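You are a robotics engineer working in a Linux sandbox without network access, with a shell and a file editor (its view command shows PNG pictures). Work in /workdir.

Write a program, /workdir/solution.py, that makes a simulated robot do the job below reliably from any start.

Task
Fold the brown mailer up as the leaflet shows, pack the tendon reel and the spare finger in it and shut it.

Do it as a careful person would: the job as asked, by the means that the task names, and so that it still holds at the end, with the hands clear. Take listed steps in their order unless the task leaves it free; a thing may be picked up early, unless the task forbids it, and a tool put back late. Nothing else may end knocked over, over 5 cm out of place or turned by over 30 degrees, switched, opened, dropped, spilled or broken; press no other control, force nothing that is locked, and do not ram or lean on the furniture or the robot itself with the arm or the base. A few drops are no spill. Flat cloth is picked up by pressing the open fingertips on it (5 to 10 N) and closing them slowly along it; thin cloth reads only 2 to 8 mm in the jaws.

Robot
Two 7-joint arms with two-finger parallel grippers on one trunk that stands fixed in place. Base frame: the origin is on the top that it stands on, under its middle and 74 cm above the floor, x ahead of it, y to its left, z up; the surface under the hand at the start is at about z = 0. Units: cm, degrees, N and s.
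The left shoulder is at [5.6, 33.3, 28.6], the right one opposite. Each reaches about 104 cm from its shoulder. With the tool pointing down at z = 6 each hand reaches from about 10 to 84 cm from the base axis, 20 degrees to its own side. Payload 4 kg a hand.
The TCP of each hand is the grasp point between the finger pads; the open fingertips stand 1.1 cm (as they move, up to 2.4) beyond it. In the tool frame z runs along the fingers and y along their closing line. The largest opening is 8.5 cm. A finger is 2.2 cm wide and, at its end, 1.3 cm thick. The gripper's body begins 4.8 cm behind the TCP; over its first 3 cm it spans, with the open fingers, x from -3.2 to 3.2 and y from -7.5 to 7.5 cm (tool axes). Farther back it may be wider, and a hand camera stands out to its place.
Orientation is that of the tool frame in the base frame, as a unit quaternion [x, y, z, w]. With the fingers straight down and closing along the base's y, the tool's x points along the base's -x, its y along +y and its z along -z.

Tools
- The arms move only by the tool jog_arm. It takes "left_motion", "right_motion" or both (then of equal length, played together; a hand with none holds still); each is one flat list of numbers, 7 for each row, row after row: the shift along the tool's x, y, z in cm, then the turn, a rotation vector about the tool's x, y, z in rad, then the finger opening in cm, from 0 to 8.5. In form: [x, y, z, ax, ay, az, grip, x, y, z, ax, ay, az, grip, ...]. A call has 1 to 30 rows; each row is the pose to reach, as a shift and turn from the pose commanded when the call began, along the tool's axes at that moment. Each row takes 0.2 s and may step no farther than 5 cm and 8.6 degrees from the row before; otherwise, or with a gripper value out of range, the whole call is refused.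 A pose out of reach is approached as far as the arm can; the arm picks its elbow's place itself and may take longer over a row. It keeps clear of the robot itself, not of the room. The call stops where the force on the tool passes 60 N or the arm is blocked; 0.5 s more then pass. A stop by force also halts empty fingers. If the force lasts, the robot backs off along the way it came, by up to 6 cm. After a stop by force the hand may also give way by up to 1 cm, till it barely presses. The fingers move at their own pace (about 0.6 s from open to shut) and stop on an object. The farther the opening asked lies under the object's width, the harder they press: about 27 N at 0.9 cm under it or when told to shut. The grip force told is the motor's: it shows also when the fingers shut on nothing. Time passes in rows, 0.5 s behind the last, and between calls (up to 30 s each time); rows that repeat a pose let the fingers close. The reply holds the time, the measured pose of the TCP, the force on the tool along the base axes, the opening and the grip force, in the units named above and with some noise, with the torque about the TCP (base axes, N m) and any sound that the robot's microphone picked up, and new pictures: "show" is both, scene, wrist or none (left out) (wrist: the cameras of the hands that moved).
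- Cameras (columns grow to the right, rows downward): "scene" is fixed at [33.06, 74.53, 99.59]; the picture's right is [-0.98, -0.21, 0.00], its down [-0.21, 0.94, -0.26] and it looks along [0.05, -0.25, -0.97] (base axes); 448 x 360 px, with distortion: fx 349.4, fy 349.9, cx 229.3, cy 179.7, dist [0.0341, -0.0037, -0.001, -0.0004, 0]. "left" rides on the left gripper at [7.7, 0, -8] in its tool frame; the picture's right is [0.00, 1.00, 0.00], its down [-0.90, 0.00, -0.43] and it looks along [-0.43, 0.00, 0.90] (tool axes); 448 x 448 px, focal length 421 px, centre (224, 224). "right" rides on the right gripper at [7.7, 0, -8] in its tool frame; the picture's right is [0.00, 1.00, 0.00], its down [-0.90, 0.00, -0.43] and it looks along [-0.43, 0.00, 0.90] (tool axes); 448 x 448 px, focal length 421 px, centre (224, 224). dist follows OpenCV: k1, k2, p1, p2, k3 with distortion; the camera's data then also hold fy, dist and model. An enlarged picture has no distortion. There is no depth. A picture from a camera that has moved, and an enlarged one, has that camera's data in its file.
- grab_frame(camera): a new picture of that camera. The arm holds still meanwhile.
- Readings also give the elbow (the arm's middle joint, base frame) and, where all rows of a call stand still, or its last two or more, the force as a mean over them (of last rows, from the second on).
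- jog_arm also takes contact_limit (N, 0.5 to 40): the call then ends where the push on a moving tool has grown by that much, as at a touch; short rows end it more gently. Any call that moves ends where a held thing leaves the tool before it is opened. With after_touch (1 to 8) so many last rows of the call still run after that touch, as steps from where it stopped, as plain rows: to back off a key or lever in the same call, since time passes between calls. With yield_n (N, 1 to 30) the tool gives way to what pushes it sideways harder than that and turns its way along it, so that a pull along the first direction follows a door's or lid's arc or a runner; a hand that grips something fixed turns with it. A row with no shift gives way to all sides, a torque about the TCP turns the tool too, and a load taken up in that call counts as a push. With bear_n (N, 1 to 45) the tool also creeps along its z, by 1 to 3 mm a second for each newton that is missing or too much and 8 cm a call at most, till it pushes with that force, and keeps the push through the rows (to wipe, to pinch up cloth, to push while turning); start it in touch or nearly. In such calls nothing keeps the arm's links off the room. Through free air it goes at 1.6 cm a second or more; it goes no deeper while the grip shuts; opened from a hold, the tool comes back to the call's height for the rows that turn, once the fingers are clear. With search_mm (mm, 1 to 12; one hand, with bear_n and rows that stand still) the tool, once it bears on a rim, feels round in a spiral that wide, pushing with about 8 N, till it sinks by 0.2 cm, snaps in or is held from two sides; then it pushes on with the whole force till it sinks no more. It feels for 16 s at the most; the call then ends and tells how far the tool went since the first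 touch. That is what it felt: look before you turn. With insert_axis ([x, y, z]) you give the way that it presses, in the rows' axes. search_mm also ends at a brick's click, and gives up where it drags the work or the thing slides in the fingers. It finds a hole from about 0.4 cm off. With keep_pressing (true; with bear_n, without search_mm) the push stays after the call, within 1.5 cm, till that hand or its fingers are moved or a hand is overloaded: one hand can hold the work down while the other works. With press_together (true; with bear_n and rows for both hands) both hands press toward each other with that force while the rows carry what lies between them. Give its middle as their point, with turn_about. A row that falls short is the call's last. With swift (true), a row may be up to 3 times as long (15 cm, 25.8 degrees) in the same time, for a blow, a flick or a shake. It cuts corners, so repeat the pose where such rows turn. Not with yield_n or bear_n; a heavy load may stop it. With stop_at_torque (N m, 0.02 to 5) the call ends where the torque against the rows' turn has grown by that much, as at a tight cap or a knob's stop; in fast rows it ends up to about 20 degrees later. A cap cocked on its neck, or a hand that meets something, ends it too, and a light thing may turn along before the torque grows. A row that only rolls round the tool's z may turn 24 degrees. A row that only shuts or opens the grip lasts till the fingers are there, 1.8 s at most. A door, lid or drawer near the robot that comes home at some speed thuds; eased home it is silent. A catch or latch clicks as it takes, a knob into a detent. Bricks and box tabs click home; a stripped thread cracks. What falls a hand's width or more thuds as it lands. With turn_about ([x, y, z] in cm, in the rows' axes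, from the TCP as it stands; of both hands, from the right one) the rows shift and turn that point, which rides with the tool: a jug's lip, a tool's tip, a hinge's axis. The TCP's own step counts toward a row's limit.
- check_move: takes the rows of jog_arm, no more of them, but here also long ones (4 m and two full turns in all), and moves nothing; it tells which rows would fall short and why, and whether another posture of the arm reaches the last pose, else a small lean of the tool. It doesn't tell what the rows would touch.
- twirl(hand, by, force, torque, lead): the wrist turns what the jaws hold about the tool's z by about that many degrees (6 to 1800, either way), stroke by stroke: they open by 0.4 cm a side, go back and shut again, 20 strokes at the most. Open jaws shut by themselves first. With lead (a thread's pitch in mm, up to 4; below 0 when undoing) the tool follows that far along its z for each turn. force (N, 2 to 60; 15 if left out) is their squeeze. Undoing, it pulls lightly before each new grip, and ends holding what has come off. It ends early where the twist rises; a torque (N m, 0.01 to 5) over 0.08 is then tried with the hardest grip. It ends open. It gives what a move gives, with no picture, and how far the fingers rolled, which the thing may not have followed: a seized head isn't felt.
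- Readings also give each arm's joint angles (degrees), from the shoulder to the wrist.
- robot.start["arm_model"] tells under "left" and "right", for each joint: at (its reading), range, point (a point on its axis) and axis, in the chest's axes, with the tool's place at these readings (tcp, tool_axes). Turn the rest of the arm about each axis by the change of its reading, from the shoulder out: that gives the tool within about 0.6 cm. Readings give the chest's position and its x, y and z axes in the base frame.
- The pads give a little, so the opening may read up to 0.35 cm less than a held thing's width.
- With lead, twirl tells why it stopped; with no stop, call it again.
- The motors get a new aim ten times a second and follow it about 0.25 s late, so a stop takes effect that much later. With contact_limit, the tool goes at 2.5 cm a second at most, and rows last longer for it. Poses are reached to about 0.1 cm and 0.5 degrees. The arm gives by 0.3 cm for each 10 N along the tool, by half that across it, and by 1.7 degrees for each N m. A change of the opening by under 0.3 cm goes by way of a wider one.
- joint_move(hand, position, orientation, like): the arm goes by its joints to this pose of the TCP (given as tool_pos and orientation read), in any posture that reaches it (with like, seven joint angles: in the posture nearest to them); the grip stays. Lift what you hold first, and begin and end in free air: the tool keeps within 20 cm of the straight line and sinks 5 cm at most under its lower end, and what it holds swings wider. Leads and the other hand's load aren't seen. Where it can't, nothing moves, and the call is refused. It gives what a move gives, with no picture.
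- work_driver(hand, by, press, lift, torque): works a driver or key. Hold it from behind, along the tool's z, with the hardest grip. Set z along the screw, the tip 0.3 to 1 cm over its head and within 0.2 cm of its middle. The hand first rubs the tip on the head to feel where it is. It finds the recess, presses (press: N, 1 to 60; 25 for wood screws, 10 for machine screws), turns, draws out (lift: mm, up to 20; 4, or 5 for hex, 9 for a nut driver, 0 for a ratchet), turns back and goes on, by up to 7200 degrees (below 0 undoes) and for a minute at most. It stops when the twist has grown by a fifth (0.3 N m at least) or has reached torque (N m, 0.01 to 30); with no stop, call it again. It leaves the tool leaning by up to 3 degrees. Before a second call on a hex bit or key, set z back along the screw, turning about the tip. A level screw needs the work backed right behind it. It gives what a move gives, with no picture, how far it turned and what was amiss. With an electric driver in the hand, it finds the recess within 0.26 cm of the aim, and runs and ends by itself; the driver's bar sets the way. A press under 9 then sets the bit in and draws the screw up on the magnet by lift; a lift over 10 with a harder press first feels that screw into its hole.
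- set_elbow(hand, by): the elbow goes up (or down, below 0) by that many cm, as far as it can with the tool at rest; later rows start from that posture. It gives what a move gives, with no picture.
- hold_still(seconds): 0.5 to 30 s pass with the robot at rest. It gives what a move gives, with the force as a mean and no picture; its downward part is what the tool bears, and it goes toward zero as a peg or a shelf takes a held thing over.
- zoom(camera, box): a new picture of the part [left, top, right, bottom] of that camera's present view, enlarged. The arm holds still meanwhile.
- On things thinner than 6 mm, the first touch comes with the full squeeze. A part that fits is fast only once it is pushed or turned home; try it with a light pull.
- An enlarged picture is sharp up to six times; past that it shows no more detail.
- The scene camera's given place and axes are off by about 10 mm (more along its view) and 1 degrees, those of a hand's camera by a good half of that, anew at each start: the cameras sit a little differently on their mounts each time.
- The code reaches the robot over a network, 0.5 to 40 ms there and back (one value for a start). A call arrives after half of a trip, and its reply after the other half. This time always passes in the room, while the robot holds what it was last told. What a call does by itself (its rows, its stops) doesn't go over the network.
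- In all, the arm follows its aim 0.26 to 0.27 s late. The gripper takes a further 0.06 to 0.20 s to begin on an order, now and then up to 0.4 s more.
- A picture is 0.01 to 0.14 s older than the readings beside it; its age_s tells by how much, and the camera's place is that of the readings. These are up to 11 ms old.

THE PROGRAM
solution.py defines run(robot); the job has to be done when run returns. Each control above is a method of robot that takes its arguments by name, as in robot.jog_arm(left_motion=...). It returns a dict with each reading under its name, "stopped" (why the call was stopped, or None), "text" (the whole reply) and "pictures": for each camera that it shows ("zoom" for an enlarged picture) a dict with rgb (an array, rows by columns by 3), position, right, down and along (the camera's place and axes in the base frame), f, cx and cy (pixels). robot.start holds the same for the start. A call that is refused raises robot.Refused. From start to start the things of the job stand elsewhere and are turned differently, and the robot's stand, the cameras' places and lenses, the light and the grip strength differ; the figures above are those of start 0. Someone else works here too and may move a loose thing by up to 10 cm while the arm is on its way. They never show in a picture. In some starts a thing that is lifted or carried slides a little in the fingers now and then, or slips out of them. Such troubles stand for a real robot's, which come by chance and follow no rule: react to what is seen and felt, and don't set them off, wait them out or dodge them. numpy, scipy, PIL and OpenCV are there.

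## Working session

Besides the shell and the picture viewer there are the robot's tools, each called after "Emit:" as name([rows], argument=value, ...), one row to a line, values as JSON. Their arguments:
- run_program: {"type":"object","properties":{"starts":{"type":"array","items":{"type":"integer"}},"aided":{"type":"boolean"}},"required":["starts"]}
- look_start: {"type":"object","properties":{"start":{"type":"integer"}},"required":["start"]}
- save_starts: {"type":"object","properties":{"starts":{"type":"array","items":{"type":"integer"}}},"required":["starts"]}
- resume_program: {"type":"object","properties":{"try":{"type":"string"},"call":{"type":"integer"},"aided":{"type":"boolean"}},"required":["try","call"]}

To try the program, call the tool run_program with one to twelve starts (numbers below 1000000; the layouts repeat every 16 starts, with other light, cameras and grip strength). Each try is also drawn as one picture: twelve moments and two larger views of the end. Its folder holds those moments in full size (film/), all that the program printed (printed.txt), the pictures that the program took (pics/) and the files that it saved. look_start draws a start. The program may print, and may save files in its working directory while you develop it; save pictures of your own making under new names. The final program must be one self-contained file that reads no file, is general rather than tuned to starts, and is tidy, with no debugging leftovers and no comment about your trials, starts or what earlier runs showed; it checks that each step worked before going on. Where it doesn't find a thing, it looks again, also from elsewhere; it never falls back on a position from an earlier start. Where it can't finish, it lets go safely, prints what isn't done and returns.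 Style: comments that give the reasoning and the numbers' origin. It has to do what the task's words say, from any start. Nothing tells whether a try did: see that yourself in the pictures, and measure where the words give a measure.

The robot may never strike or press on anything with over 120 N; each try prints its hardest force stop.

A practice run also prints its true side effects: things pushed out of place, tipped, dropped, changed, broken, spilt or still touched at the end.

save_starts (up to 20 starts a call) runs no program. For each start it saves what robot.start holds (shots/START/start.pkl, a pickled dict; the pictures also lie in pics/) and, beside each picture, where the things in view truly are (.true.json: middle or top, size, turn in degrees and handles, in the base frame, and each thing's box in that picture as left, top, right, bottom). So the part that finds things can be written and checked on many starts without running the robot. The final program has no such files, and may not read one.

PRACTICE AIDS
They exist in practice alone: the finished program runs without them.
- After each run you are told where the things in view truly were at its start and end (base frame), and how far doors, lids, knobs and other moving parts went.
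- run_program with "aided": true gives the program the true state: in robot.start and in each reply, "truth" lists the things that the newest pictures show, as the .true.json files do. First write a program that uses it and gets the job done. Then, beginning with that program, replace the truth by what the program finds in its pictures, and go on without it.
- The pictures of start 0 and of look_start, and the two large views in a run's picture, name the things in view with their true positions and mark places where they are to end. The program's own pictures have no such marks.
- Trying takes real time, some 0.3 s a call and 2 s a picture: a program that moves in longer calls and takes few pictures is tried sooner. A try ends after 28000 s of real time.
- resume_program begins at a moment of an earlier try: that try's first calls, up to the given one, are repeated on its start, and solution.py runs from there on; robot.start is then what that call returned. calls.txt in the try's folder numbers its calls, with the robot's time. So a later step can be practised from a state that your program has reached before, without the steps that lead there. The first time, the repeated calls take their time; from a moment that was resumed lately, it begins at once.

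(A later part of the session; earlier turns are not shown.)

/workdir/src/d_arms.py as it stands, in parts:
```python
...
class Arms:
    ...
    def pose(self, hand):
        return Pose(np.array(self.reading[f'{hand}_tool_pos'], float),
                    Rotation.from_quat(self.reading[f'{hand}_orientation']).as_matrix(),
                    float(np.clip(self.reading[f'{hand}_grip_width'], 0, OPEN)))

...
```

```bash
cd /workdir; ./build CHEAT=True; cat src/e_views.py
```

```text
# ---------------------------------------------------------------------------- pictures

CAMERA_AT = np.array([7.7, 0, -8])                               # a hand's camera, in the tool frame
CAMERA_AXES = np.array([[0, 1, 0], [-0.903, 0, -0.43], [-0.43, 0, 0.903]]).T
COLUMNS = np.array([(*shoulder[:2], z, 5.0) for shoulder in SHOULDER.values() for z in range(2, 33, 5)]
                   + [(-1.5, 0, 3, 5.5), (-7, 0, 10.5, 4.5), (-1, 0, 10.5, 4.5), (5, 0, 10.5, 4.5)]
                   + [(-1 - 21 * share, 0, 10 + 65 * share, 3.8) for share in np.linspace(0, 1, 15)])


def robot_balls(*arms):
    return np.concatenate([COLUMNS] + [np.column_stack([balls, ARM_RADII]) for balls in arms])


class Lens:
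    """What has been learnt about one hand's camera."""

    def __init__(self):
        self.error = np.zeros(6)          # of its mount: shift in cm and turn in degrees, along its own axes
        self.wood = None                  # redness and yellowness of the table, under this camera's colour cast


class Camera:
    """A pinhole camera among balls (x, y, z, radius) that hide things from it."""

    def __init__(self, p, R, balls, lens, f=421., centre=(224, 224), size=(448, 448)):
        self.p, self.R, self.lens = np.array(p, float), np.array(R, float), lens
        self.f, self.centre, self.size = f, np.array(centre) - 0.5, np.array(size)
        self.balls = balls[norm(balls[:, :3] - self.p) > balls[:, 3] + 1.5]

    def placed(self):
        error = self.lens.error
        return self.p + self.R @ error[:3], self.R @ Rotation.from_rotvec(np.radians(error[3:])).as_matrix()

    def pixels(self, points):
        p, R = self.placed()
        q = (points - p) @ R
        return q[..., :2] / np.maximum(q[..., 2:], 0.01) * self.f + self.centre

    def sees(self, points, border=6):
        """Which points are in the picture and not behind the robot."""
        pixels = self.pixels(points)
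        seen = ((pixels >= border) & (pixels <= self.size - 1 - border)).all(-1)
        rays, centres = points[seen] - self.p, self.balls[:, :3] - self.p
        ahead = unit(rays) @ centres.T
        along = np.clip(ahead, 0, norm(rays)[:, None])
        seen[seen] = ((centres ** 2).sum(-1) - 2 * along * ahead + along ** 2 > (self.balls[:, 3] + 0.5) ** 2).all(-1)
        return seen


class View(Camera):
    """A picture from a hand's camera."""

    def __init__(self, picture, balls, lens):
        super().__init__(picture['position'], np.transpose([picture[axis] for axis in ('right', 'down', 'along')]), balls, lens,
                         picture['f'], (picture['cx'], picture['cy']), picture['rgb'].shape[1::-1])
        self.rgb = picture['rgb']
        # In log ratios a colour cast is a mere offset.  Grain and gloss move the wood's colour along
        # the line R/G = 0.45 G/B, so redness is counted from that line: card 0.05, dark red floor 0.3.
        red, green, blue = cv2.split(np.log(cv2.GaussianBlur(self.rgb.astype('f4'), (0, 0), 1.2) + 4))
        self.yellow = green - blue
        self.red = red - green - 0.45 * self.yellow
        self.light = green

    def hidden(self):
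        """NaN where the robot stands before the table, else 0."""
        pixels = np.moveaxis(np.mgrid[2:self.size[1]:4, 2:self.size[0]:4][::-1], 0, -1)
        p, R = self.placed()
        rays = np.insert((pixels - self.centre) / self.f, 2, 1, -1) @ R.T
        seen = self.sees(p - rays * p[2] / np.minimum(rays[..., 2:], -0.01), 0)
        return cv2.resize(np.where(seen, 0, np.nan).astype('f4'), tuple(self.size), interpolation=cv2.INTER_NEAREST)

    @functools.lru_cache(maxsize=64)
    def looks_like(self, kind):
        """1 for the pixels of that kind of surface, 0 for the others."""
        red, yellow = self.red - self.lens.wood[0], self.yellow - self.lens.wood[1]
        wood, grey = (abs(yellow) < 0.18) & (abs(red) < 0.13), (yellow < -0.2) & (abs(red) < 0.11)
        dim = self.light < (np.median(self.light[wood]) if wood.any() else 0) - 0.35
        return self.hidden + {
            'wood': wood, 'table': wood & (abs(red + 0.015) < 0.05), 'card': wood * np.clip((red - 0.01) / 0.035, 0, 1),
            'white': grey & ~dim, 'dark': grey & dim, 'floor': (red > 0.15) & (yellow < -0.15),
            'red': red > 0.45, 'blue': yellow < -0.62}[kind]


def table_colour(views):
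    """The table is the least red of the wooden things in the room, and fills most of the pictures."""
    red, yellow = (np.concatenate([getattr(view, name)[::4, ::4].ravel() for view in views]) for name in ('red', 'yellow'))
    red, yellow = (values[abs(yellow - 0.4) < 0.17] for values in (red, yellow))
    mode = np.percentile(red, 20)
    for _ in range(6):
        near = abs(red - mode) < 0.015
        mode = red[near].mean()
    return mode, np.median(yellow[near])


def hand_camera(pose, balls):
    return Camera(pose.p + pose.R @ CAMERA_AT, pose.R @ CAMERA_AXES, balls, Lens())


def looking_poses(target, distance):
    """Open hands all round whose camera has the target a little above the middle of its picture."""
    ray = unit(CAMERA_AXES @ (0, -0.08, 1))
    leans = [(0, 0)] + list(itertools.product(range(0, 360, 45), (20, 38)))
    R = np.array([leaned(upright(yaw), rot(Z, towards) @ X, lean) for yaw in range(0, 360, 30) for towards, lean in leans])
    R = R[(R @ ray)[:, 2] < -0.7]                                 # no flatter than 45 degrees
    return Pose(target - R @ (CAMERA_AT + ray * distance), R, np.full(len(R), OPEN))


# ---------------------------------------------------------------------------- finding things by their colours

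def level_grid(centre, reach, cell):
    steps = np.arange(-round(reach / cell), round(reach / cell) + 1) * cell
    return np.stack(np.meshgrid(centre[0] + steps, centre[1] + steps, [0], indexing='ij'), -1)[:, :, 0]


def mosaic(views, kind, points):
    """For a grid of points: the share of the pictures that show this kind of surface there, or NaN."""
    layers = np.array([cv2.remap(view.looks_like(kind).astype('f4'), view.pixels(points).astype('f4'), None,
                                 cv2.INTER_LINEAR, borderValue=np.nan) for view in views])
    count = np.isfinite(layers).sum(0)
    return np.nansum(layers, 0) / np.where(count, count, np.nan)


def best_stretch(values):
    """Start and end of the run of values with the greatest sum."""
    sums = np.r_[0, np.cumsum(values)]
    end = np.argmax(sums - np.minimum.accumulate(sums))
    return np.argmin(sums[:end + 1]), end


def find_table(views, blank):
    """The rectangle with the most table and the least else; its front is the side with the most floor beyond."""
    reach, cell = 110, 0.5
    grid = level_grid((0, 0), reach, cell)
    top, white, floor = (mosaic(views, kind, grid) for kind in ('table', 'white', 'floor'))
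    worth = np.nan_to_num(1.5 * top + 0.4 * white - floor - 0.5, nan=-0.02).astype('f4')     # the leaflet stands on it
    worth[(norm(grid - to_world(blank, 5 * Y)) < 24) & ~(floor > 0.1)] = 0.3

    def rectangle(yaw):
        cells = ((grid @ rot(Z, yaw).T + reach) / cell).astype('f4')
        turned = cv2.remap(worth, cells[..., 1], cells[..., 0], cv2.INTER_LINEAR)
        x0, x1 = best_stretch(np.maximum(turned, 0).sum(1) - 1)
        for _ in range(2):
            y0, y1 = best_stretch(turned[x0:x1].sum(0))
            x0, x1 = best_stretch(turned[:, y0:y1].sum(1))
        return turned[x0:x1, y0:y1].sum(), Table(yaw, np.array([x0, y0]) * cell - reach, np.array([x1 - 1, y1 - 1]) * cell - reach)

    def floor_in_front(table):
        q = to_local((0, 0, table.yaw), grid[floor > 0.5])
        return ((q[:, 0] > table.low[0]) & (q[:, 0] < table.high[0]) & (abs(q[:, 1] - table.low[1] + 12) < 12)).sum()

    yaw = max(range(0, 90, 3), key=lambda yaw: rectangle(yaw)[0])
    yaw = max(yaw + np.arange(-2, 2, 0.25), key=lambda yaw: rectangle(yaw)[0])
    tables = [rectangle(float(wrap(yaw + turn)))[1] for turn in (0, 90, 180, 270)]
    return max(sorted(tables, key=lambda table: table.high[1] - table.low[1])[:2], key=floor_in_front)


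def match(views, pattern, grid, yaws, allowed=True):
    """The site on a grid that a pattern fits best, and the fit: 1 at best, 0 for nothing.

    A pattern lists (kind of surface, points in the thing's frame, weight); a negative weight
    tells where that surface is not to be seen.
    """
    cell, size = grid[1, 0, 0] - grid[0, 0, 0], len(grid)
    border = int(max(norm(points[:, :2]).max() for _, points, _ in pattern) / cell) + 2
    wide = level_grid(grid[size // 2, size // 2], (size // 2 + border) * cell, cell)

    @functools.cache
    def layer(kind, z):
        return np.nan_to_num(mosaic(views, kind, wide + Z * z)).astype('f4')

    fits = np.zeros((len(yaws), size, size), 'f4')
    for fit, yaw in zip(fits, yaws):
        for kind, points, weight in pattern:
            corners = (points @ rot(Z, yaw).T / cell + border).round().astype(int)
            for (i, j, _), z in zip(corners, points[:, 2]):
                fit += weight / len(points) * layer(kind, z)[i:i + size, j:j + size]
    fits = np.where(allowed, fits, -9)
    best, cells = np.unravel_index(fits.argmax(), fits.shape), np.argwhere(fits >= fits.max() - 0.01)
    k, i, j = cells[(abs(cells - best) <= 8).all(1)].T            # the middle of a flat top
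    return np.array([*grid[i, j, :2].mean(0), wrap(yaws[k].mean())]), float(fits[best])


def find(views, pattern, table=None, near=None, turns=(0, 180)):
    """Search the whole table, or near a site, with yaws of turns[0] +- turns[1]; then sharpen the best match."""
    radius = max(norm(points[:, :2]).max() for _, points, _ in pattern)
    cell = 1. if radius > 10 else 0.5
    grid = level_grid((15, 0), 85, cell) if near is None else level_grid(near, 14, cell)
    step = np.degrees(1.5 * cell / radius)
    yaws = turns[0] + np.linspace(-turns[1], turns[1], int(2 * turns[1] / step) + 1)
    site, _ = match(views, pattern, grid, yaws, table is None or table.depth(grid) > 1)
    return match(views, pattern, level_grid(site, 2 * cell, cell / 5), site[2] + np.linspace(-step, step, 9) * (turns[1] > 0))


def patch(xs, ys, zs):
    return np.array(list(itertools.product(xs, ys, zs)), float)


def ring(radius, z, count=20):
    return rot(Z, np.arange(count) * 360 / count) @ X * radius + Z * z


def easel_face(xs, zs):
    points = patch(xs, [-9.65], zs)
    return points + Y * points[:, 2:] * 0.563


# Sizes and colours are from rectified close-ups.  The leaflet leans back on an easel; its margin is white.
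LEAFLET = [('white', easel_face(np.linspace(-20.3, 20.3, 15), [0.6]), 0.5),
           ('white', easel_face(np.linspace(-20, 20, 13), (3, 7, 11, 15)), 0.5),
           ('table', easel_face((-20, -17, -10, 0, 10, 17, 20), (0.6, 3, 7, 11)), -0.7),
           ('white', patch(np.linspace(-20, 20, 15), (-10.6, -12.5), [0]), -0.7),
           ('white', easel_face((-26, -23.5, -22, 22, 23.5, 26), (0.6, 3)), -0.7)]
LOOKS = {
    FINGER: [('red', patch((-5.3, -4.5, 3.95, 5.3), (-0.3, 0.3), [1.5]), 0.35), ('red', patch((-6.3, -3.6, 3.1, 6.3), (-0.3, 0.3), [1.5]), -0.2),
             ('blue', patch((-2.3, -1.5, -0.65), (-0.55, 0.55), [1.5]), 0.35),
             ('wood', patch(np.linspace(-4.5, 4, 9), (-1.4, 1.4), [1.5]), 0.3), ('wood', patch(np.linspace(-4.5, 4, 9), (-0.6, 0.6), [1.5]), -0.3)],
    REEL: [('dark', ring(2.15, 1.7), 0.6), ('dark', ring(0.8, 1.7, 6), 0.4), ('dark', ring(2.9, 1.7), -0.6), ('dark', ring(3.8, 1.7), -0.4)]}


def find_item(views, item, table, near=None):
    return find(views, LOOKS[item], table, near, (0, 180 * (item is FINGER)))


def card_pattern(folds):
    """Card all along the inside of the mailer's outline, as seen from above, and none just outside it."""
    dots = np.concatenate([on_panel(name, DOTS[name], folds) for name in PANELS])
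    grid = level_grid((0, 5), 27, 1.5).reshape(-1, 3)
    gaps = norm(grid[:, None, :2] - dots[:, :2])
    grid[:, 2] = (np.where(gaps < gaps.min(1, keepdims=True) + 0.7, dots[:, 2], 0).max(1) / 3).round() * 3
    outside = gaps.min(1) > 0.9
    inward = norm(grid[:, None, :2] - grid[outside, :2]).min(1)
    return [('card', grid[~outside & (inward > 1.6) & (inward < 4)], 1), ('card', grid[outside & (gaps.min(1) < 2.6)], -1)]


# ---------------------------------------------------------------------------- fitting the card's edges

def _edges(name):
    """Points along a panel's outline and the way it runs there, without the creases of its flaps."""
    outline = PANELS[name].outline
    points, ways = [], []
    for a, b in zip(outline, np.roll(outline, -1, 0)):
        count = round(norm(b - a) / 0.7)
        points += [a + (b - a) * (k + 0.5) / count for k in range(count)]
        ways += [unit(b - a)] * count
    points, free = np.array(points), np.ones(len(points), bool)
    for flap in PANELS.values():
        if flap.parent == name:
            free &= ~within(flap.outline, points + 0.2 * flap.out[:2])
    return points[free], np.array(ways)[free]


EDGES = {name: _edges(name) for name in PANELS}


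def card_edges(folds, names=PANELS):
    """Points on the card's edges, a second set a little further along them, and which of them can show.

    A crease shows as an edge only once it is bent.
    """
    parts = []
    for name in names:
        panel, (points, ways) = PANELS[name], EDGES[name]
        shows = (abs(points @ panel.out[:2] - panel.crease) > 0.01) | (abs(folds.get(name, 0)) > 35)
        parts.append((on_panel(name, points, folds), on_panel(name, points + 0.1 * ways, folds), shows))
    return map(np.concatenate, zip(*parts))


def in_sight(camera, site, folds, points):
    """Which points (mailer frame) the camera sees, past the robot and the card itself."""
    eye, seen = to_local(site, camera.p), camera.sees(to_world(site, points))
    for name, panel in PANELS.items():
        R, t = placement(name, folds)
        origin, rays = (eye - t) @ R - Z * CARD / 2, (points - eye) @ R
        share = -origin[2] / np.where(abs(rays[:, 2]) > 1e-9, rays[:, 2], 1e-9)
        hits = origin[:2] + rays[:, :2] * share[:, None]
        sides = unit(np.roll(panel.outline, -1, 0) - panel.outline) @ [[0, 1], [-1, 0]]
        beyond = hits @ sides.T - (panel.outline * sides).sum(1)              # every panel is convex
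        inside = (beyond > -0.2).all(1) | (beyond < 0.2).all(1)
        seen &= ~(inside & (share > 0) & ((1 - share) * norm(rays) > 0.5))
    return seen


def edge_profiles(view, points, further, reach):
    """How much of an edge (0 to 1) there is at each pixel across these edges, and the way across."""
    pixels = view.pixels(points)
    along = unit(view.pixels(further) - pixels)
    across = along @ [[0, 1], [-1, 0]]
    spots = (pixels[:, None, None] + across[:, None, None] * np.arange(-reach - 1, reach + 2)[:, None, None]
             + along[:, None, None] * np.array([-3, 0, 3])[:, None]).astype('f4').reshape(len(points), -1, 2)
    squared = 0
    for image, typical in ((view.light, 0.045), (view.red, 0.016)):           # of a plain edge, over two pixels
        values = cv2.remap(image, spots, None, cv2.INTER_LINEAR, borderMode=cv2.BORDER_REPLICATE).reshape(len(points), -1, 3).mean(2)
        squared += ((values[:, 2:] - values[:, :-2]) / typical) ** 2
    ridge = squared / ndimage.maximum_filter1d(squared + 1e-9, 7, axis=1)     # keeps a strong edge as narrow as a weak one
    return squared / (1 + squared) * ridge ** 2, across


Fit = namedtuple('Fit', 'site folds share doubt')
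MOUNT_DOUBT = np.array([0.4, 0.4, 0.6, 0.6, 0.6, 0.6])            # of a Lens.error, as the robot's data give it


def fit_card(views, site, folds, reach=1.5, calibrate=False):
    """Move the model so that its edges lie on those in the pictures.

    The unknowns are the site, the bent creases' angles and, to calibrate, the cameras' mounts.
    The site is first searched on a grid within `reach`; then all are drawn to the nearest edges,
    with a pull that narrows from round to round.  `share` is that of the model's edges that
    were found, and `doubt` how unsure the site's x and y remain.
    """
    bent = [name for name in PANELS if folds.get(name)]
    lenses = list(dict.fromkeys(view.lens for view in views)) if calibrate else []
    doubts = np.concatenate([[3, 3, 6], [5.] * len(bent), *[MOUNT_DOUBT] * len(lenses)])
    first = np.concatenate([site, [folds[name] for name in bent], *[np.zeros(6)] * len(lenses)])
    values, offsets = first.copy(), np.arange(-45, 46)

    def state(values):
        for lens, error in zip(lenses, values[3 + len(bent):].reshape(-1, 6)):
            lens.error = error
        return values[:3], {**folds, **dict(zip(bent, values[3:]))}

    def measure():
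        """Edge profiles, and by how many pixels each unknown moves each edge across itself."""
        moved = []
        for step in np.eye(len(values)) * 0.05:
            site, now = state(values + step)
            points = to_world(site, next(card_edges(now)))
            moved.append([view.pixels(points) for view in views])
        site, now = state(values)
        points, further, shows = card_edges(now)
        profiles, slopes = [np.zeros((0, len(offsets)))], [np.zeros((0, len(values)))]
        for view, there in zip(views, np.swapaxes(moved, 0, 1)):
            seen = shows & in_sight(view, site, now, points)
            if seen.any():
                here, ahead = to_world(site, points[seen]), to_world(site, further[seen])
                profile, across = edge_profiles(view, here, ahead, offsets[-1])
                profiles.append(profile)
                slopes.append(((there[:, seen] - view.pixels(here)) * across).sum(-1).T / 0.05)
        return np.concatenate(profiles), np.concatenate(slopes)

    profiles, slopes = measure()
    if len(profiles) < 20:
        return Fit(site, folds, 0., 9.)
    # Edges that hang on unsure angles count for little in the search: their profiles are smeared.
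    smear = np.hypot(norm(slopes[:, 3:] * doubts[3:]), 2)
    blurred = np.array([ndimage.gaussian_filter1d(row - row.mean(), width, mode='constant') for row, width in zip(profiles, smear)])
    steps = np.arange(-reach, reach + 0.1, 0.25)
    grid = np.array(list(itertools.product(steps, steps, steps[::2] * 3)))
    index = np.clip((grid @ slopes[:, :3].T).round().astype(int) - offsets[0], 0, len(offsets) - 1)
    values[:3] += grid[blurred[np.arange(len(blurred)), index].sum(1).argmax()]

    for widths in ((1, 0.8, 0.6), (0.45, 0.3, 0.2), (0.1, 0.05, 0, 0)):
        (profiles, slopes), change = measure(), np.zeros(len(values))
        for width in np.repeat(widths, 3):
            spread = np.hypot(width * norm(slopes[:, 3:] * doubts[3:]), 1.5 + 2 * width)
            pull = profiles ** 2 * np.exp(-0.5 * ((offsets - (slopes @ change)[:, None]) / spread[:, None]) ** 2)
            found = pull.sum(1) / (pull.sum(1) + 0.15)
            # Neighbouring points err alike, so that each is worth a tenth of a measurement.
            weighted = slopes.T * found / spread ** 2 * 0.1
            covariance = np.linalg.inv(weighted @ slopes + np.diag(doubts ** -2.))
            change = covariance @ (weighted @ (pull @ offsets / (pull.sum(1) + 1e-9)) + (first - values) / doubts ** 2)
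        values += change
    return Fit(*state(values), float((found > 0.5).mean()), float(np.sqrt(np.linalg.eigvalsh(covariance[:2, :2]).max())))


def family(names):
    """These panels and all that hang on them."""
    found = []
    for name, panel in PANELS.items():
        if name in names or panel.parent in found:
            found.append(name)
    return found


def scan_fold(views, site, folds, name):
    """The angle of one crease, out of all that it can have, at which most of its flaps' edges are seen."""
    angles, scores = np.arange(-60 if 'back ear' in name or name == 'lid' else 0, 130, 3), []
    for angle in angles:
        now, score = {**folds, name: angle}, 0
        points, further, shows = card_edges(now, family([name]))
        for view in views:
            seen = shows & in_sight(view, site, now, points)
            if seen.any():
                profile = edge_profiles(view, to_world(site, points[seen]), to_world(site, further[seen]), 3)[0]
                score += (profile.max(1) - 0.5).sum()
        scores.append(score - abs(angle - folds.get(name, 0)) / 100)
    return float(angles[np.argmax(scores)])


SURE = 0.6                                # of the edges have to be found for a fit to count


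def read_card(views, site, folds, names):
    fit = fit_card(views, site, folds)
    if not names:
        return fit
    folds = dict(fit.folds)
    for name in names:
        folds[name] = scan_fold(views, fit.site, folds, name) or 0.1
    return fit_card(views, fit.site, folds, 0.5)
```

Emit:
run_program(starts=[2,14,6,9], aided=true)

```text
start 2: the program ran to its end; ended at 778 s after 324 calls; force stops 5, the hardest at 74 N; side effects: none; picture: runs/068_start2/film.png
truly, at the start (base frame, cm): brown mailer middle [27.5, 43.4, 0.1], turned -108.0 degrees; tendon reel middle [49.2, 59.3, 0.9], turned 172.0 degrees; brown mailer inside top [27.9, 43.3, 0.3], turned -108.0 degrees; spare finger middle [38.3, 64.7, 1.0], turned -44.0 degrees; brown mailer back wall middle [35.3, 40.9, 0.1], turned to -0.0 degrees (shut 90.0, open 0.0); leaflet middle [57.6, 15.3, 13.3], turned -138.0 degrees; brown mailer left back ear middle [38.4, 51.0, 0.1], turned to 0.0 degrees (shut 90.0, open 0.0); brown mailer lid middle [42.9, 38.4, 0.1], turned to -0.0 degrees (shut 90.0, open 0.0); brown mailer left lid wing middle [46.0, 47.8, 0.1], turned to 0.0 degrees (shut 90.0, open 0.0); brown mailer left outer wall middle [31.2, 54.6, 0.1], turned to -0.0 degrees (shut 90.0, open 0.0); brown mailer left wall top middle [32.2, 57.7, 0.1], turned to -0.0 degrees (shut 90.0, open 0.0); brown mailer tuck flap middle [50.2, 36.0, 0.1], turned to -0.0 degrees (shut 90.0, open 0.0); brown mailer right back ear middle [31.8, 30.8, 0.1], turned to 0.0 degrees (shut 90.0, open 0.0); brown mailer right lid wing middle [39.8, 28.9, 0.1], turned to 0.0 degrees (shut 90.0, open 0.0); brown mailer left inner wall middle [33.2, 60.8, 0.1], turned to -0.0 degrees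 (shut 90.0, open 0.0); brown mailer front wall middle [19.8, 45.9, 0.1], turned to 0.0 degrees (shut 90.0, open 0.0)
truly, at the end (base frame, cm): brown mailer middle [29.5, 37.7, 0.1], turned 91.0 degrees; tendon reel middle [49.2, 59.3, 0.9], turned 172.0 degrees; brown mailer inside top [29.1, 37.7, 0.3], turned 91.0 degrees; spare finger middle [38.3, 64.7, 1.0], turned -44.0 degrees; brown mailer left lid wing middle [21.1, 27.5, 9.9], turned to 0.0 degrees (shut 90.0, open 0.0); brown mailer right lid wing middle [20.7, 47.5, 9.9], turned to 0.0 degrees (shut 90.0, open 0.0); brown mailer right inner wall middle [29.2, 48.0, 6.9], turned to 68.0 degrees (shut 90.0, open 0.0); brown mailer tuck flap middle [15.7, 37.4, 15.5], turned to -0.2 degrees (shut 90.0, open 0.0); brown mailer right wall top middle [29.2, 50.4, 5.0], turned to 28.3 degrees (shut 90.0, open 0.0); brown mailer lid middle [20.9, 37.5, 9.8], turned to -42.7 degrees (shut 90.0, open 0.0); brown mailer left front ear middle [33.6, 29.2, 3.6], turned to 85.1 degrees (shut 90.0, open 0.0); brown mailer right front ear middle [33.2, 46.4, 3.6], turned to 85.1 degrees (shut 90.0, open 0.0); brown mailer left back ear middle [26.7, 29.0, 3.0], turned to 83.7 degrees (shut 90.0, open 0.0); brown mailer right outer wall middle [29.2, 48.4, 2.4], turned to 49.3 degrees (shut 90.0, open 0.0); brown mailer right back ear middle [26.4, 46.2, 3.0], turned to 86.4 degrees (shut 90.0, open 0.0); brown mailer front wall middle [35.6, 37.8, 3.0], turned to 71.1 degrees (shut 90.0, open 0.0)
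truly, parts that move: brown mailer back wall turns from 90 (shut) to 0 (open) degrees: -0 at the start, -0.3 to 167.1 on the way, 89.8 at the end; brown mailer left back ear turns from 90 (shut) to 0 (open) degrees: 0 at the start, -80.3 to 136.5 on the way, 83.7 at the end; brown mailer lid turns from 90 (shut) to 0 (open) degrees: -0 at the start, -79.7 to 27.9 on the way, -42.7 at the end; brown mailer left lid wing turns from 90 (shut) to 0 (open) degrees: 0 at the start, 0 to 0 on the way, 0 at the end; brown mailer left outer wall turns from 90 (shut) to 0 (open) degrees: -0 at the start, -0 to 3.2 on the way, 0.2 at the end; brown mailer left wall top turns from 90 (shut) to 0 (open) degrees: -0 at the start, -0 to 0.3 on the way, 0.3 at the end; brown mailer tuck flap turns from 90 (shut) to 0 (open) degrees: -0 at the start, -2 to 8.2 on the way, -0.2 at the end; brown mailer right back ear turns from 90 (shut) to 0 (open) degrees: 0 at the start, -80.3 to 127 on the way, 86.4 at the end
Giving up: it failed time and again. Not done: roll in and lock the right side; raise the left side; roll in a

start 14: the program ran to its end; ended at 124 s after 74 calls; force stops 0; side effects: none; picture: runs/068_start14/film.png
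truly, at the start (base frame, cm): brown mailer middle [19.0, -21.0, 0.1], turned 99.0 degrees; tendon reel middle [28.0, -43.8, 0.9], turned 81.0 degrees; brown mailer inside top [18.6, -21.1, 0.3], turned 99.0 degrees; spare finger middle [19.8, -55.6, 1.0], turned -101.0 degrees; lid middle [10.0, -77.0, 27.4], turned 90.0 degrees; silica gel jar middle [10.0, -77.0, 21.9], turned 90.0 degrees; desiccant pot middle [12.0, -89.0, 17.8], turned 90.0 degrees; brown mailer right front ear middle [25.3, -9.2, 0.1], turned to -0.0 degrees (shut 90.0, open 0.0); brown mailer front wall middle [27.1, -19.7, 0.1], turned to 0.0 degrees (shut 90.0, open 0.0); brown mailer right wall top middle [16.7, -6.1, 0.1], turned to -0.0 degrees (shut 90.0, open 0.0); brown mailer right outer wall middle [17.2, -9.4, 0.1], turned to -0.0 degrees (shut 90.0, open 0.0); brown mailer right inner wall middle [16.2, -2.9, 0.1], turned to -0.0 degrees (shut 90.0, open 0.0); brown mailer left front ear middle [28.6, -30.3, 0.1], turned to -0.0 degrees (shut 90.0, open 0.0); brown mailer right back ear middle [9.5, -11.7, 0.1], turned to 0.0 degrees (shut 90.0, open 0.0); brown mailer back wall middle [11.0, -22.3, 0.1], turned to -0.0 degrees (shut 90.0, open 0.0); brown mailer left outer wall middle [20.9, -32.6, 0.1], turned to -0.0 degrees (shut 90.0, open 0.0)
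truly, at the end (base frame, cm): brown mailer middle [19.0, -21.0, 0.1], turned 99.0 degrees; tendon reel middle [28.0, -43.8, 0.9], turned 81.0 degrees; brown mailer inside top [18.6, -21.1, 0.3], turned 99.0 degrees; spare finger middle [19.8, -55.6, 1.0], turned -101.0 degrees; brown mailer left front ear middle [28.6, -30.3, 0.1], turned to -0.0 degrees (shut 90.0, open 0.0); brown mailer right front ear middle [25.3, -9.2, 0.1], turned to -0.0 degrees (shut 90.0, open 0.0); brown mailer left wall top middle [21.4, -35.9, 0.1], turned to -0.0 degrees (shut 90.0, open 0.0); brown mailer left outer wall middle [20.9, -32.6, 0.1], turned to -0.0 degrees (shut 90.0, open 0.0); brown mailer left inner wall middle [21.9, -39.1, 0.1], turned to -0.0 degrees (shut 90.0, open 0.0); brown mailer right wall top middle [16.7, -6.1, 0.1], turned to -0.0 degrees (shut 90.0, open 0.0); brown mailer right outer wall middle [17.2, -9.4, 0.1], turned to -0.0 degrees (shut 90.0, open 0.0); brown mailer front wall middle [27.1, -19.7, 0.1], turned to 0.0 degrees (shut 90.0, open 0.0); brown mailer right inner wall middle [16.2, -2.9, 0.1], turned to -0.0 degrees (shut 90.0, open 0.0); brown mailer left back ear middle [12.8, -32.8, 0.1], turned to 0.0 degrees (shut 90.0, open 0.0); brown mailer right back ear middle [9.5, -11.7, 0.1], turned to 0.0 degrees (shut 90.0, open 0.0); brown mailer back wall middle [11.0, -22.3, 0.1], turned to -0.0 degrees (shut 90.0, open 0.0)
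truly, parts that move: brown mailer right front ear turns from 90 (shut) to 0 (open) degrees: -0 at the start, -0 to -0 on the way, -0 at the end; brown mailer front wall turns from 90 (shut) to 0 (open) degrees: 0 at the start, 0 to 0 on the way, 0 at the end; brown mailer right wall top turns from 90 (shut) to 0 (open) degrees: -0 at the start, -0 to -0 on the way, -0 at the end; brown mailer right outer wall turns from 90 (shut) to 0 (open) degrees: -0 at the start, -0 to -0 on the way, -0 at the end; brown mailer right inner wall turns from 90 (shut) to 0 (open) degrees: -0 at the start, -0 to -0 on the way, -0 at the end; brown mailer left front ear turns from 90 (shut) to 0 (open) degrees: -0 at the start, -0 to -0 on the way, -0 at the end; brown mailer right back ear turns from 90 (shut) to 0 (open) degrees: 0 at the start, 0 to 0 on the way, 0 at the end; brown mailer back wall turns from 90 (shut) to 0 (open) degrees: -0 at the start, -0 to -0 on the way, -0 at the end
Giving up: it failed time and again. Not done: raise the front wall; raise the back wall; set the back wall up

start 6: the program ran to its end; ended at 760 s after 307 calls; force stops 0; side effects: none; picture: runs/068_start6/film.png
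truly, at the start (base frame, cm): brown mailer middle [28.7, 44.7, 0.1], turned -84.0 degrees; tendon reel middle [58.1, 48.9, 0.9], turned -175.0 degrees; brown mailer inside top [29.1, 44.7, 0.3], turned -84.0 degrees; spare finger middle [49.9, 63.7, 1.0], turned -88.0 degrees; leaflet middle [53.2, 13.4, 13.3], turned -126.0 degrees; brown mailer back wall middle [36.9, 45.5, 0.1], turned to -0.0 degrees (shut 90.0, open 0.0); brown mailer left back ear middle [35.6, 56.1, 0.1], turned to 0.0 degrees (shut 90.0, open 0.0); brown mailer lid middle [44.8, 46.3, 0.1], turned to -0.0 degrees (shut 90.0, open 0.0); brown mailer left lid wing middle [43.9, 56.2, 0.1], turned to 0.0 degrees (shut 90.0, open 0.0); brown mailer left outer wall middle [27.6, 56.4, 0.1], turned to -0.0 degrees (shut 90.0, open 0.0); brown mailer right back ear middle [37.7, 34.8, 0.1], turned to 0.0 degrees (shut 90.0, open 0.0); brown mailer left wall top middle [27.2, 59.6, 0.1], turned to -0.0 degrees (shut 90.0, open 0.0); brown mailer tuck flap middle [52.4, 47.0, 0.1], turned to -0.0 degrees (shut 90.0, open 0.0); brown mailer right lid wing middle [45.9, 36.4, 0.1], turned to 0.0 degrees (shut 90.0, open 0.0); brown mailer right inner wall middle [30.5, 26.5, 0.1], turned to -0.0 degrees (shut 90.0, open 0.0); brown mailer left inner wall middle [26.9, 62.9, 0.1], turned to -0.0 degrees (shut 90.0, open 0.0)
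truly, at the end (base frame, cm): brown mailer middle [31.6, 38.4, 0.1], turned 78.0 degrees; tendon reel middle [58.7, 49.0, 0.9], turned -179.0 degrees; brown mailer inside top [31.2, 38.5, 0.3], turned 78.0 degrees; spare finger middle [49.9, 63.7, 1.0], turned -88.0 degrees; brown mailer left lid wing middle [19.9, 30.8, 9.3], turned to 0.2 degrees (shut 90.0, open 0.0); brown mailer right wall top middle [33.4, 46.7, 6.2], turned to 79.9 degrees (shut 90.0, open 0.0); brown mailer left inner wall middle [27.7, 20.6, 0.1], turned to -0.0 degrees (shut 90.0, open 0.0); brown mailer left front ear middle [32.6, 29.4, 3.0], turned to 84.0 degrees (shut 90.0, open 0.0); brown mailer left back ear middle [26.5, 30.6, 3.3], turned to 82.0 degrees (shut 90.0, open 0.0); brown mailer left wall top middle [28.4, 23.7, 0.1], turned to 0.0 degrees (shut 90.0, open 0.0); brown mailer right lid wing middle [24.1, 50.3, 9.3], turned to 0.2 degrees (shut 90.0, open 0.0); brown mailer left outer wall middle [29.1, 27.0, 0.1], turned to 0.0 degrees (shut 90.0, open 0.0); brown mailer right inner wall middle [33.3, 46.4, 3.3], turned to 99.4 degrees (shut 90.0, open 0.0); brown mailer right outer wall middle [33.4, 47.0, 3.2], turned to 89.6 degrees (shut 90.0, open 0.0); brown mailer lid middle [22.0, 40.5, 9.2], turned to -44.3 degrees (shut 90.0, open 0.0); brown mailer front wall middle [36.6, 37.4, 3.1], turned to 89.5 degrees (shut 90.0, open 0.0)
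truly, parts that move: brown mailer back wall turns from 90 (shut) to 0 (open) degrees: -0 at the start, -0.4 to 167.1 on the way, 82.6 at the end; brown mailer left back ear turns from 90 (shut) to 0 (open) degrees: 0 at the start, -80.3 to 132.1 on the way, 82 at the end; brown mailer lid turns from 90 (shut) to 0 (open) degrees: -0 at the start, -81.4 to 31.9 on the way, -44.3 at the end; brown mailer left lid wing turns from 90 (shut) to 0 (open) degrees: 0 at the start, 0 to 0.3 on the way, 0.2 at the end; brown mailer left outer wall turns from 90 (shut) to 0 (open) degrees: -0 at the start, -0.1 to 3.8 on the way, 0 at the end; brown mailer right back ear turns from 90 (shut) to 0 (open) degrees: 0 at the start, -80.3 to 127.1 on the way, 89.4 at the end; brown mailer left wall top turns from 90 (shut) to 0 (open) degrees: -0 at the start, -0 to 0.1 on the way, 0 at the end; brown mailer tuck flap turns from 90 (shut) to 0 (open) degrees: -0 at the start, -1 to 7.5 on the way, -0.6 at the end
Giving up: it failed time and again. Not done: roll in and lock the right side; raise the left side; roll in a

start 9: the program ran to its end; ended at 629 s after 270 calls; force stops 0; side effects: none; picture: runs/068_start9/film.png
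truly, at the start (base frame, cm): brown mailer middle [26.4, 39.6, 0.1], turned -158.0 degrees; tendon reel middle [55.7, 57.7, 0.9], turned -153.0 degrees; brown mailer inside top [26.6, 39.2, 0.3], turned -158.0 degrees; spare finger middle [52.3, 42.0, 1.0], turned 34.0 degrees; leaflet middle [59.7, 15.3, 13.3], turned -138.0 degrees; brown mailer tuck flap middle [35.5, 17.5, 0.1], turned to -0.0 degrees (shut 90.0, open 0.0); brown mailer left wall top middle [40.4, 45.3, 0.1], turned to -0.0 degrees (shut 90.0, open 0.0); brown mailer left outer wall middle [37.3, 44.0, 0.1], turned to -0.0 degrees (shut 90.0, open 0.0); brown mailer left front ear middle [33.3, 51.0, 0.1], turned to -0.0 degrees (shut 90.0, open 0.0); brown mailer left inner wall middle [43.4, 46.5, 0.1], turned to -0.0 degrees (shut 90.0, open 0.0); brown mailer left back ear middle [39.3, 36.2, 0.1], turned to 0.0 degrees (shut 90.0, open 0.0); brown mailer front wall middle [23.4, 47.1, 0.1], turned to 0.0 degrees (shut 90.0, open 0.0); brown mailer lid middle [32.6, 24.6, 0.1], turned to -0.0 degrees (shut 90.0, open 0.0); brown mailer back wall middle [29.5, 32.0, 0.1], turned to -0.0 degrees (shut 90.0, open 0.0); brown mailer left lid wing middle [41.8, 28.3, 0.1], turned to 0.0 degrees (shut 90.0, open 0.0); lid middle [68.6, 75.7, 27.4], turned -135.0 degrees
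truly, at the end (base frame, cm): brown mailer middle [23.3, 48.8, 0.3], turned -67.0 degrees; tendon reel middle [55.7, 57.7, 0.9], turned -153.0 degrees; brown mailer inside top [23.7, 49.0, 0.4], turned -67.0 degrees; spare finger middle [52.3, 42.0, 1.0], turned 34.0 degrees; brown mailer left lid wing middle [29.2, 62.1, 8.8], turned to 0.4 degrees (shut 90.0, open 0.0); brown mailer left front ear middle [16.6, 55.3, 3.8], turned to 87.0 degrees (shut 90.0, open 0.0); brown mailer left back ear middle [23.2, 58.2, 3.4], turned to 84.9 degrees (shut 90.0, open 0.0); brown mailer lid middle [33.0, 52.9, 8.8], turned to -44.5 degrees (shut 90.0, open 0.0); brown mailer tuck flap middle [38.9, 55.4, 13.0], turned to 0.1 degrees (shut 90.0, open 0.0); brown mailer right lid wing middle [36.9, 43.8, 8.8], turned to 0.2 degrees (shut 90.0, open 0.0); brown mailer left outer wall middle [18.7, 59.7, 0.3], turned to 0.1 degrees (shut 90.0, open 0.0); brown mailer left wall top middle [17.5, 62.7, 0.3], turned to -0.0 degrees (shut 90.0, open 0.0); brown mailer left inner wall middle [16.2, 65.7, 0.3], turned to -0.0 degrees (shut 90.0, open 0.0); brown mailer front wall middle [17.8, 46.6, 3.4], turned to 72.7 degrees (shut 90.0, open 0.0); brown mailer back wall middle [28.6, 51.1, 3.1], turned to 79.9 degrees (shut 90.0, open 0.0); brown mailer right inner wall middle [30.4, 32.0, 0.4], turned to 0.4 degrees (shut 90.0, open 0.0)
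truly, parts that move: brown mailer tuck flap turns from 90 (shut) to 0 (open) degrees: -0 at the start, -1.5 to 7.8 on the way, 0.1 at the end; brown mailer left wall top turns from 90 (shut) to 0 (open) degrees: -0 at the start, -0 to -0 on the way, -0 at the end; brown mailer left outer wall turns from 90 (shut) to 0 (open) degrees: -0 at the start, -0 to 0.6 on the way, 0.1 at the end; brown mailer left front ear turns from 90 (shut) to 0 (open) degrees: -0 at the start, -1 to 87.3 on the way, 87 at the end; brown mailer left inner wall turns from 90 (shut) to 0 (open) degrees: -0 at the start, -0 to -0 on the way, -0 at the end; brown mailer left back ear turns from 90 (shut) to 0 (open) degrees: 0 at the start, -80.3 to 138.6 on the way, 84.9 at the end; brown mailer front wall turns from 90 (shut) to 0 (open) degrees: 0 at the start, 0 to 90 on the way, 72.7 at the end; brown mailer lid turns from 90 (shut) to 0 (open) degrees: -0 at the start, -81.7 to 44 on the way, -44.5 at the end
Giving up: it failed time and again. Not done: fold in the right front ear; raise the right side; roll in and
```

```bash
cd /workdir; cat > lg <<'E'
#!/bin/sh
# ./lg runs/X [from step] : short log
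awk -v k="${2:-0}" '/== [0-9]+ /{for(i=1;i<=NF;i++)if($i=="=="){s=$(i+1)}} s>=k' $1/log.txt | grep -v "held thing left\|PRINT Trying\|NOT DONE" | sed 's/  */ /g; s/\[ /[/g; s/; the commanded pose.*//' | cut -c1-${3:-150}
E
chmod +x lg; ./lg runs/068_start2; echo; ./lg runs/068_start14 | head -12
```

```text
 77s c46 survey [27.47 43.25 -108.12] [0.1 0. -0.1] Table(yaw=-135.0, low=array([-86.5, -26. ]), high=array([35.5, 43.5])) [57.7 15.3 -137.74] [(array
 77s c46 == 0 raise the front wall [122s] [27.5 43.3 -108.1]
 89s c51 glance1 prior [0.1 0. -0.1] fit [0. -0.1 -0.1] 0.94/0.13 
 97s c56 hold right base [3.4 3.6 0.7] lean 35 g 6.80
 97s c56 bend left m 2.1 axis [-0.5 -0. 0.9] cam [0. -1. 0.] tip [3.2 -12.2 0.3]
 143s c79 find2 prior [-0.7 0.5 -0.3] err [0.1 -0.1 -0.3] 0.98/0.05 fw=70(70) 
 143s c79 == 1 raise the back wall [245s] [27.2 43.3 -108.3]
 152s c83 glance3 prior [0.1 -0.1 -0.3] fit [0. 0.1 -0.8] 0.89/0.05 
 160s c88 hold right flap [17.6 -0. 0.4] lean 20 g 6.85
 160s c88 bend left m 2.5 axis [-0.5 -0.2 0.9] cam [0. -1. -0.2] tip [4.4 27.7 0.5]
 208s c110 find4 prior [0. 0.2 -0.5] err [0.1 0. -0.1] 0.96/0.05 bw=64(62) lid=11(13) 
 208s c110 == 2 set the back wall upright [398s] [27.2 43.4 -108.1]
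 225s c116 glance5 prior [0.1 0. -0.1] fit [0. 0. -0.1] 0.89/0.04 
 233s c121 hold right flap [17.6 -0. 0.4] lean 20 g 6.85
 233s c121 bend left m 1.8 axis [-0. 0.3 1. ] cam [1. 0. 0.] tip [-4. 11.4 16.2]
 280s c136 find6 prior [-0.1 0.2 -0.3] err [0.1 0.1 0.5] 0.93/0.06 fw=97(70) bw=95(93) lid=-45(-44) 
 280s c136 == 3 fold in the left back ear [586s] [27.3 43.4 -107.5]
 280s c136 slide 7 [27.34 43.43 -107.48] [24.34 49.43 -77.48]
 312s c138 glance7 prior [0.1 0.1 0.5] fit [0. 0. 0.1] 1.00/0.25 
 318s c140 hold left pinch [-4.1 -5.1 3.4] lean 15 g 0.21
 331s c148 find8 prior [0.4 -0.2 0.4] err [0.1 -0.1 0. ] 0.93/0.05 
 341s c152 glance9 prior [0.1 -0.1 0. ] fit [0.1 0. 0.1] 0.99/0.13 
 347s c154 hold right pinch [2.7 -5.1 3.3] lean 30 g 0.22
 347s c154 bend left m 1.1 axis [-0.8 0.1 0.6] cam [-0.6 0. -0.8] tip [-10.2 9.4 3.7]
 366s c162 find10 prior [0. -0.1 0.1] err [0.1 -0.1 0. ] 0.98/0.05 lbe=86(84) rbe=-45(-39) 
 366s c162 == 4 fold in the left front ear [838s] [24.2 49.8 -78. ]
 373s c163 bend left m 1.1 axis [-0. -0. 1.] cam [-0.9 0.5 0. ] tip [-12.6 -6.8 3. ]
 388s c169 find11 prior [-0.1 0. 0.1] err [0. -0.1 0.1] 0.94/0.05 lfe=84(85) 
 388s c169 == 5 fold in the right back ear [947s] [24.2 49.8 -77.9]
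 393s c171 slide 35 [24.2 49.76 -77.9 ] [30.2 37.76 92.1 ]
 419s c175 glance12 prior [0. -0.2 0.1] fit [0. 0.1 2.5] 0.96/3.00 
 425s c177 hold right pinch [2.7 -5.1 3.3] lean 30 g 0.27
 444s c185 hold left pinch [4.1 -5.1 3.4] lean 15 g 0.23
 463s c194 find13 prior [0.2 -0.1 -0.4] err [0.1 0.2 0.1] 0.97/0.04 
 481s c200 glance14 prior [0.1 0.2 0.1] fit [0. 0. 0.3] 0.99/0.06 
 486s c202 hold right pinch [-4.1 -5.1 3.4] lean 15 g 0.23
 486s c202 bend left m 2.5 axis [0.8 0.1 0.6] cam [0.6 0. -0.8] tip [10.2 9.4 3.7]
 504s c209 find15 prior [0.1 0. 0. ] err [-0.1 0.1 -0.2] 0.98/0.05 rbe=81(81) 
 504s c209 == 6 fold in the right front ear [1184s] [30.1 37.6 91.8]
 515s c211 bend left m 2.1 axis [-0. -0. 1.] cam [0.5 0.9 0. ] tip [13. -6.6 3.1]
 532s c218 find16 prior [0.1 0. 0.1] err [-0.1 0.2 -0.1] 0.95/0.05 rfe=85(85) 
 532s c218 == 7 raise the right side [1248s] [30. 37.6 91.9]
 542s c220 bend left m 1.9 axis [0.3 -0.2 0.9] cam [-0.1 -1. -0.2] tip [17.5 3.6 -0.6]
 566s c230 find17 prior [0.2 0. 0.2] err [0. 0.1 0.4] 0.98/0.05 row=42(40) rwt=18(26) 
 566s c230 == 8 roll in and lock the right side [1323s] [30.1 37.7 92.4]
 569s c231 bend left m 2.1 axis [-0. -0.2 1. ] cam [0. -1. -0.2] tip [18.4 2.3 8. ]
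 586s c238 find18 prior [0.1 0. 0.2] err [0. 0. 0.3] 0.73/0.06 rbe=89(81) row=107(49) rwt=91(48) riw=90(47) 
 590s c239 bend left m 2.1 axis [-0. -0.2 1. ] cam [0. -1. -0.2] tip [18.4 1.1 8. ]
 596s c241 stop: stopped in row 19 (left hand): the force on the tool passed its limit at 71 N (the readings are from after the
 596s c241 TROUBLE stopped in row 19 (left hand): the force on the tool passed its limit at 71 N (the readings are from after the stop)
 615s c251 find19 prior [0.1 -0.1 0.2] err [-0.1 0.2 0. ] 0.88/0.05 row=49(48) rwt=91(48) riw=90(47) 
 623s c255 glance20 prior [-0.1 0.2 0. ] fit [0. -0.1 0.2] 0.94/0.07 
 630s c257 hold right pinch [-2.7 -5.1 3.3] lean 30 g 0.23
 630s c257 bend left m 2.1 axis [-0. -0.2 1. ] cam [0. -1. -0.2] tip [18.4 -0.1 8. ]
 636s c259 stop: stopped in row 20 (left hand): the force on the tool passed its limit at 62 N (the readings are from after the
 636s c259 TROUBLE stopped in row 20 (left hand): the force on the tool passed its limit at 62 N (the readings are from after the stop)
 657s c269 find21 prior [-0.2 -0.1 0.2] err [0.1 0.1 0.1] 0.83/0.04 fw=88(71) rbe=95(81) row=94(48) rwt=91(66) riw=92(6) 
 663s c273 glance22 prior [0.1 0.1 0.1] fit [0. -0.1 0.3] 0.95/0.07 
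 670s c275 hold right pinch [-2.7 -5.1 3.3] lean 30 g 0.23
 670s c275 bend left m 1.8 axis [-0. -0.4 0.9] cam [0. -0.9 -0.4] tip [18.4 2.3 8.2]
 676s c277 stop: stopped in row 19 (left hand): the force on the tool passed its limit at 74 N (the readings are from after the
 676s c277 TROUBLE stopped in row 19 (left hand): the force on the tool passed its limit at 74 N (the readings are from after the stop)
 696s c287 find23 prior [0.2 -0.1 -0.2] err [0. 0.2 -0.2] 0.84/0.05 fw=78(71) row=92(48) rwt=91(66) riw=91(6) 
 703s c291 glance24 prior [0. 0.2 -0.2] fit [0. 0. -0.1] 0.97/0.06 
 709s c293 hold right pinch [-4.1 -5.1 3.4] lean 15 g 0.25
 709s c293 bend left m 1.8 axis [-0. -0.4 0.9] cam [0. -0.9 -0.4] tip [18.4 -0.1 8.2]
 715s c295 stop: stopped in row 19 (left hand): the force on the tool passed its limit at 69 N (the readings are from after the
 715s c295 TROUBLE stopped in row 19 (left hand): the force on the tool passed its limit at 69 N (the readings are from after the stop)
 736s c305 find25 prior [0. -0.1 -0.2] err [0. 0.2 -0.2] 0.82/0.05 fw=88(71) row=93(48) rwt=91(66) riw=91(6) 
 743s c309 glance26 prior [0. 0.2 -0.2] fit [-0.1 -0.1 -0.2] 0.97/0.06 
 748s c311 hold right pinch [-4.1 -5.1 3.4] lean 15 g 0.25
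 748s c311 bend left m 2.1 axis [-0. -0.2 1. ] cam [0. -1. -0.2] tip [18.4 2.3 8. ]
 757s c313 stop: stopped in row 29 (left hand): the force on the tool passed its limit at 63 N (the readings are from after the
 757s c313 TROUBLE stopped in row 29 (left hand): the force on the tool passed its limit at 63 N (the readings are from after the stop)
 778s c323 find27 prior [0. -0.2 0.2] err [0. 0.1 0.3] 0.80/0.05 fw=87(71) row=46(49) rwt=91(28) riw=91(68) 
 778s c323 PRINT Giving up: it failed time and again. Not done: roll in and lock the right side; raise the left side; roll in and lock the left side; 
 778s c323 end [1656s] bw=90 lbe=84 lid=-43 lwing=0 low=0 lwt=0 tf=-0 rbe=86 rwing=0 liw=0 fw=71 riw=68 rwt=28 row=49 rfe=85 lfe=85

 80s c46 survey [19.02 -20.94 99.22] [0.1 0. 0.2] Table(yaw=90.0, low=array([-61.5, -31. ]), high=array([59. , 38.5])) [-23.32 -26.48 95.78] [(array([
 80s c46 == 0 raise the front wall [134s] [19. -20.9 99.2]
 80s c46 TROUBLE no place where the hands can do it
 95s c53 find1 prior [0.1 0. 0.2] err [0. -0.1 0.4] 0.96/0.05 fw=-1(0) 
 95s c53 TROUBLE no place where the hands can do it
 100s c57 find2 prior [0. -0.1 0.4] err [0. -0.1 0.3] 0.97/0.05 fw=-1(0) 
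 100s c57 TROUBLE no place where the hands can do it
 106s c61 find3 prior [0. -0.1 0.3] err [0. -0.1 0.3] 0.96/0.05 fw=-1(0) 
 106s c61 TROUBLE no place where the hands can do it
 112s c65 find4 prior [0. -0.1 0.3] err [0. -0.1 0.3] 0.98/0.05 fw=-1(0) 
 112s c65 TROUBLE no place where the hands can do it
 118s c69 find5 prior [0. -0.1 0.3] err [0.1 -0.1 0.3] 0.97/0.05 fw=-1(0) 
```

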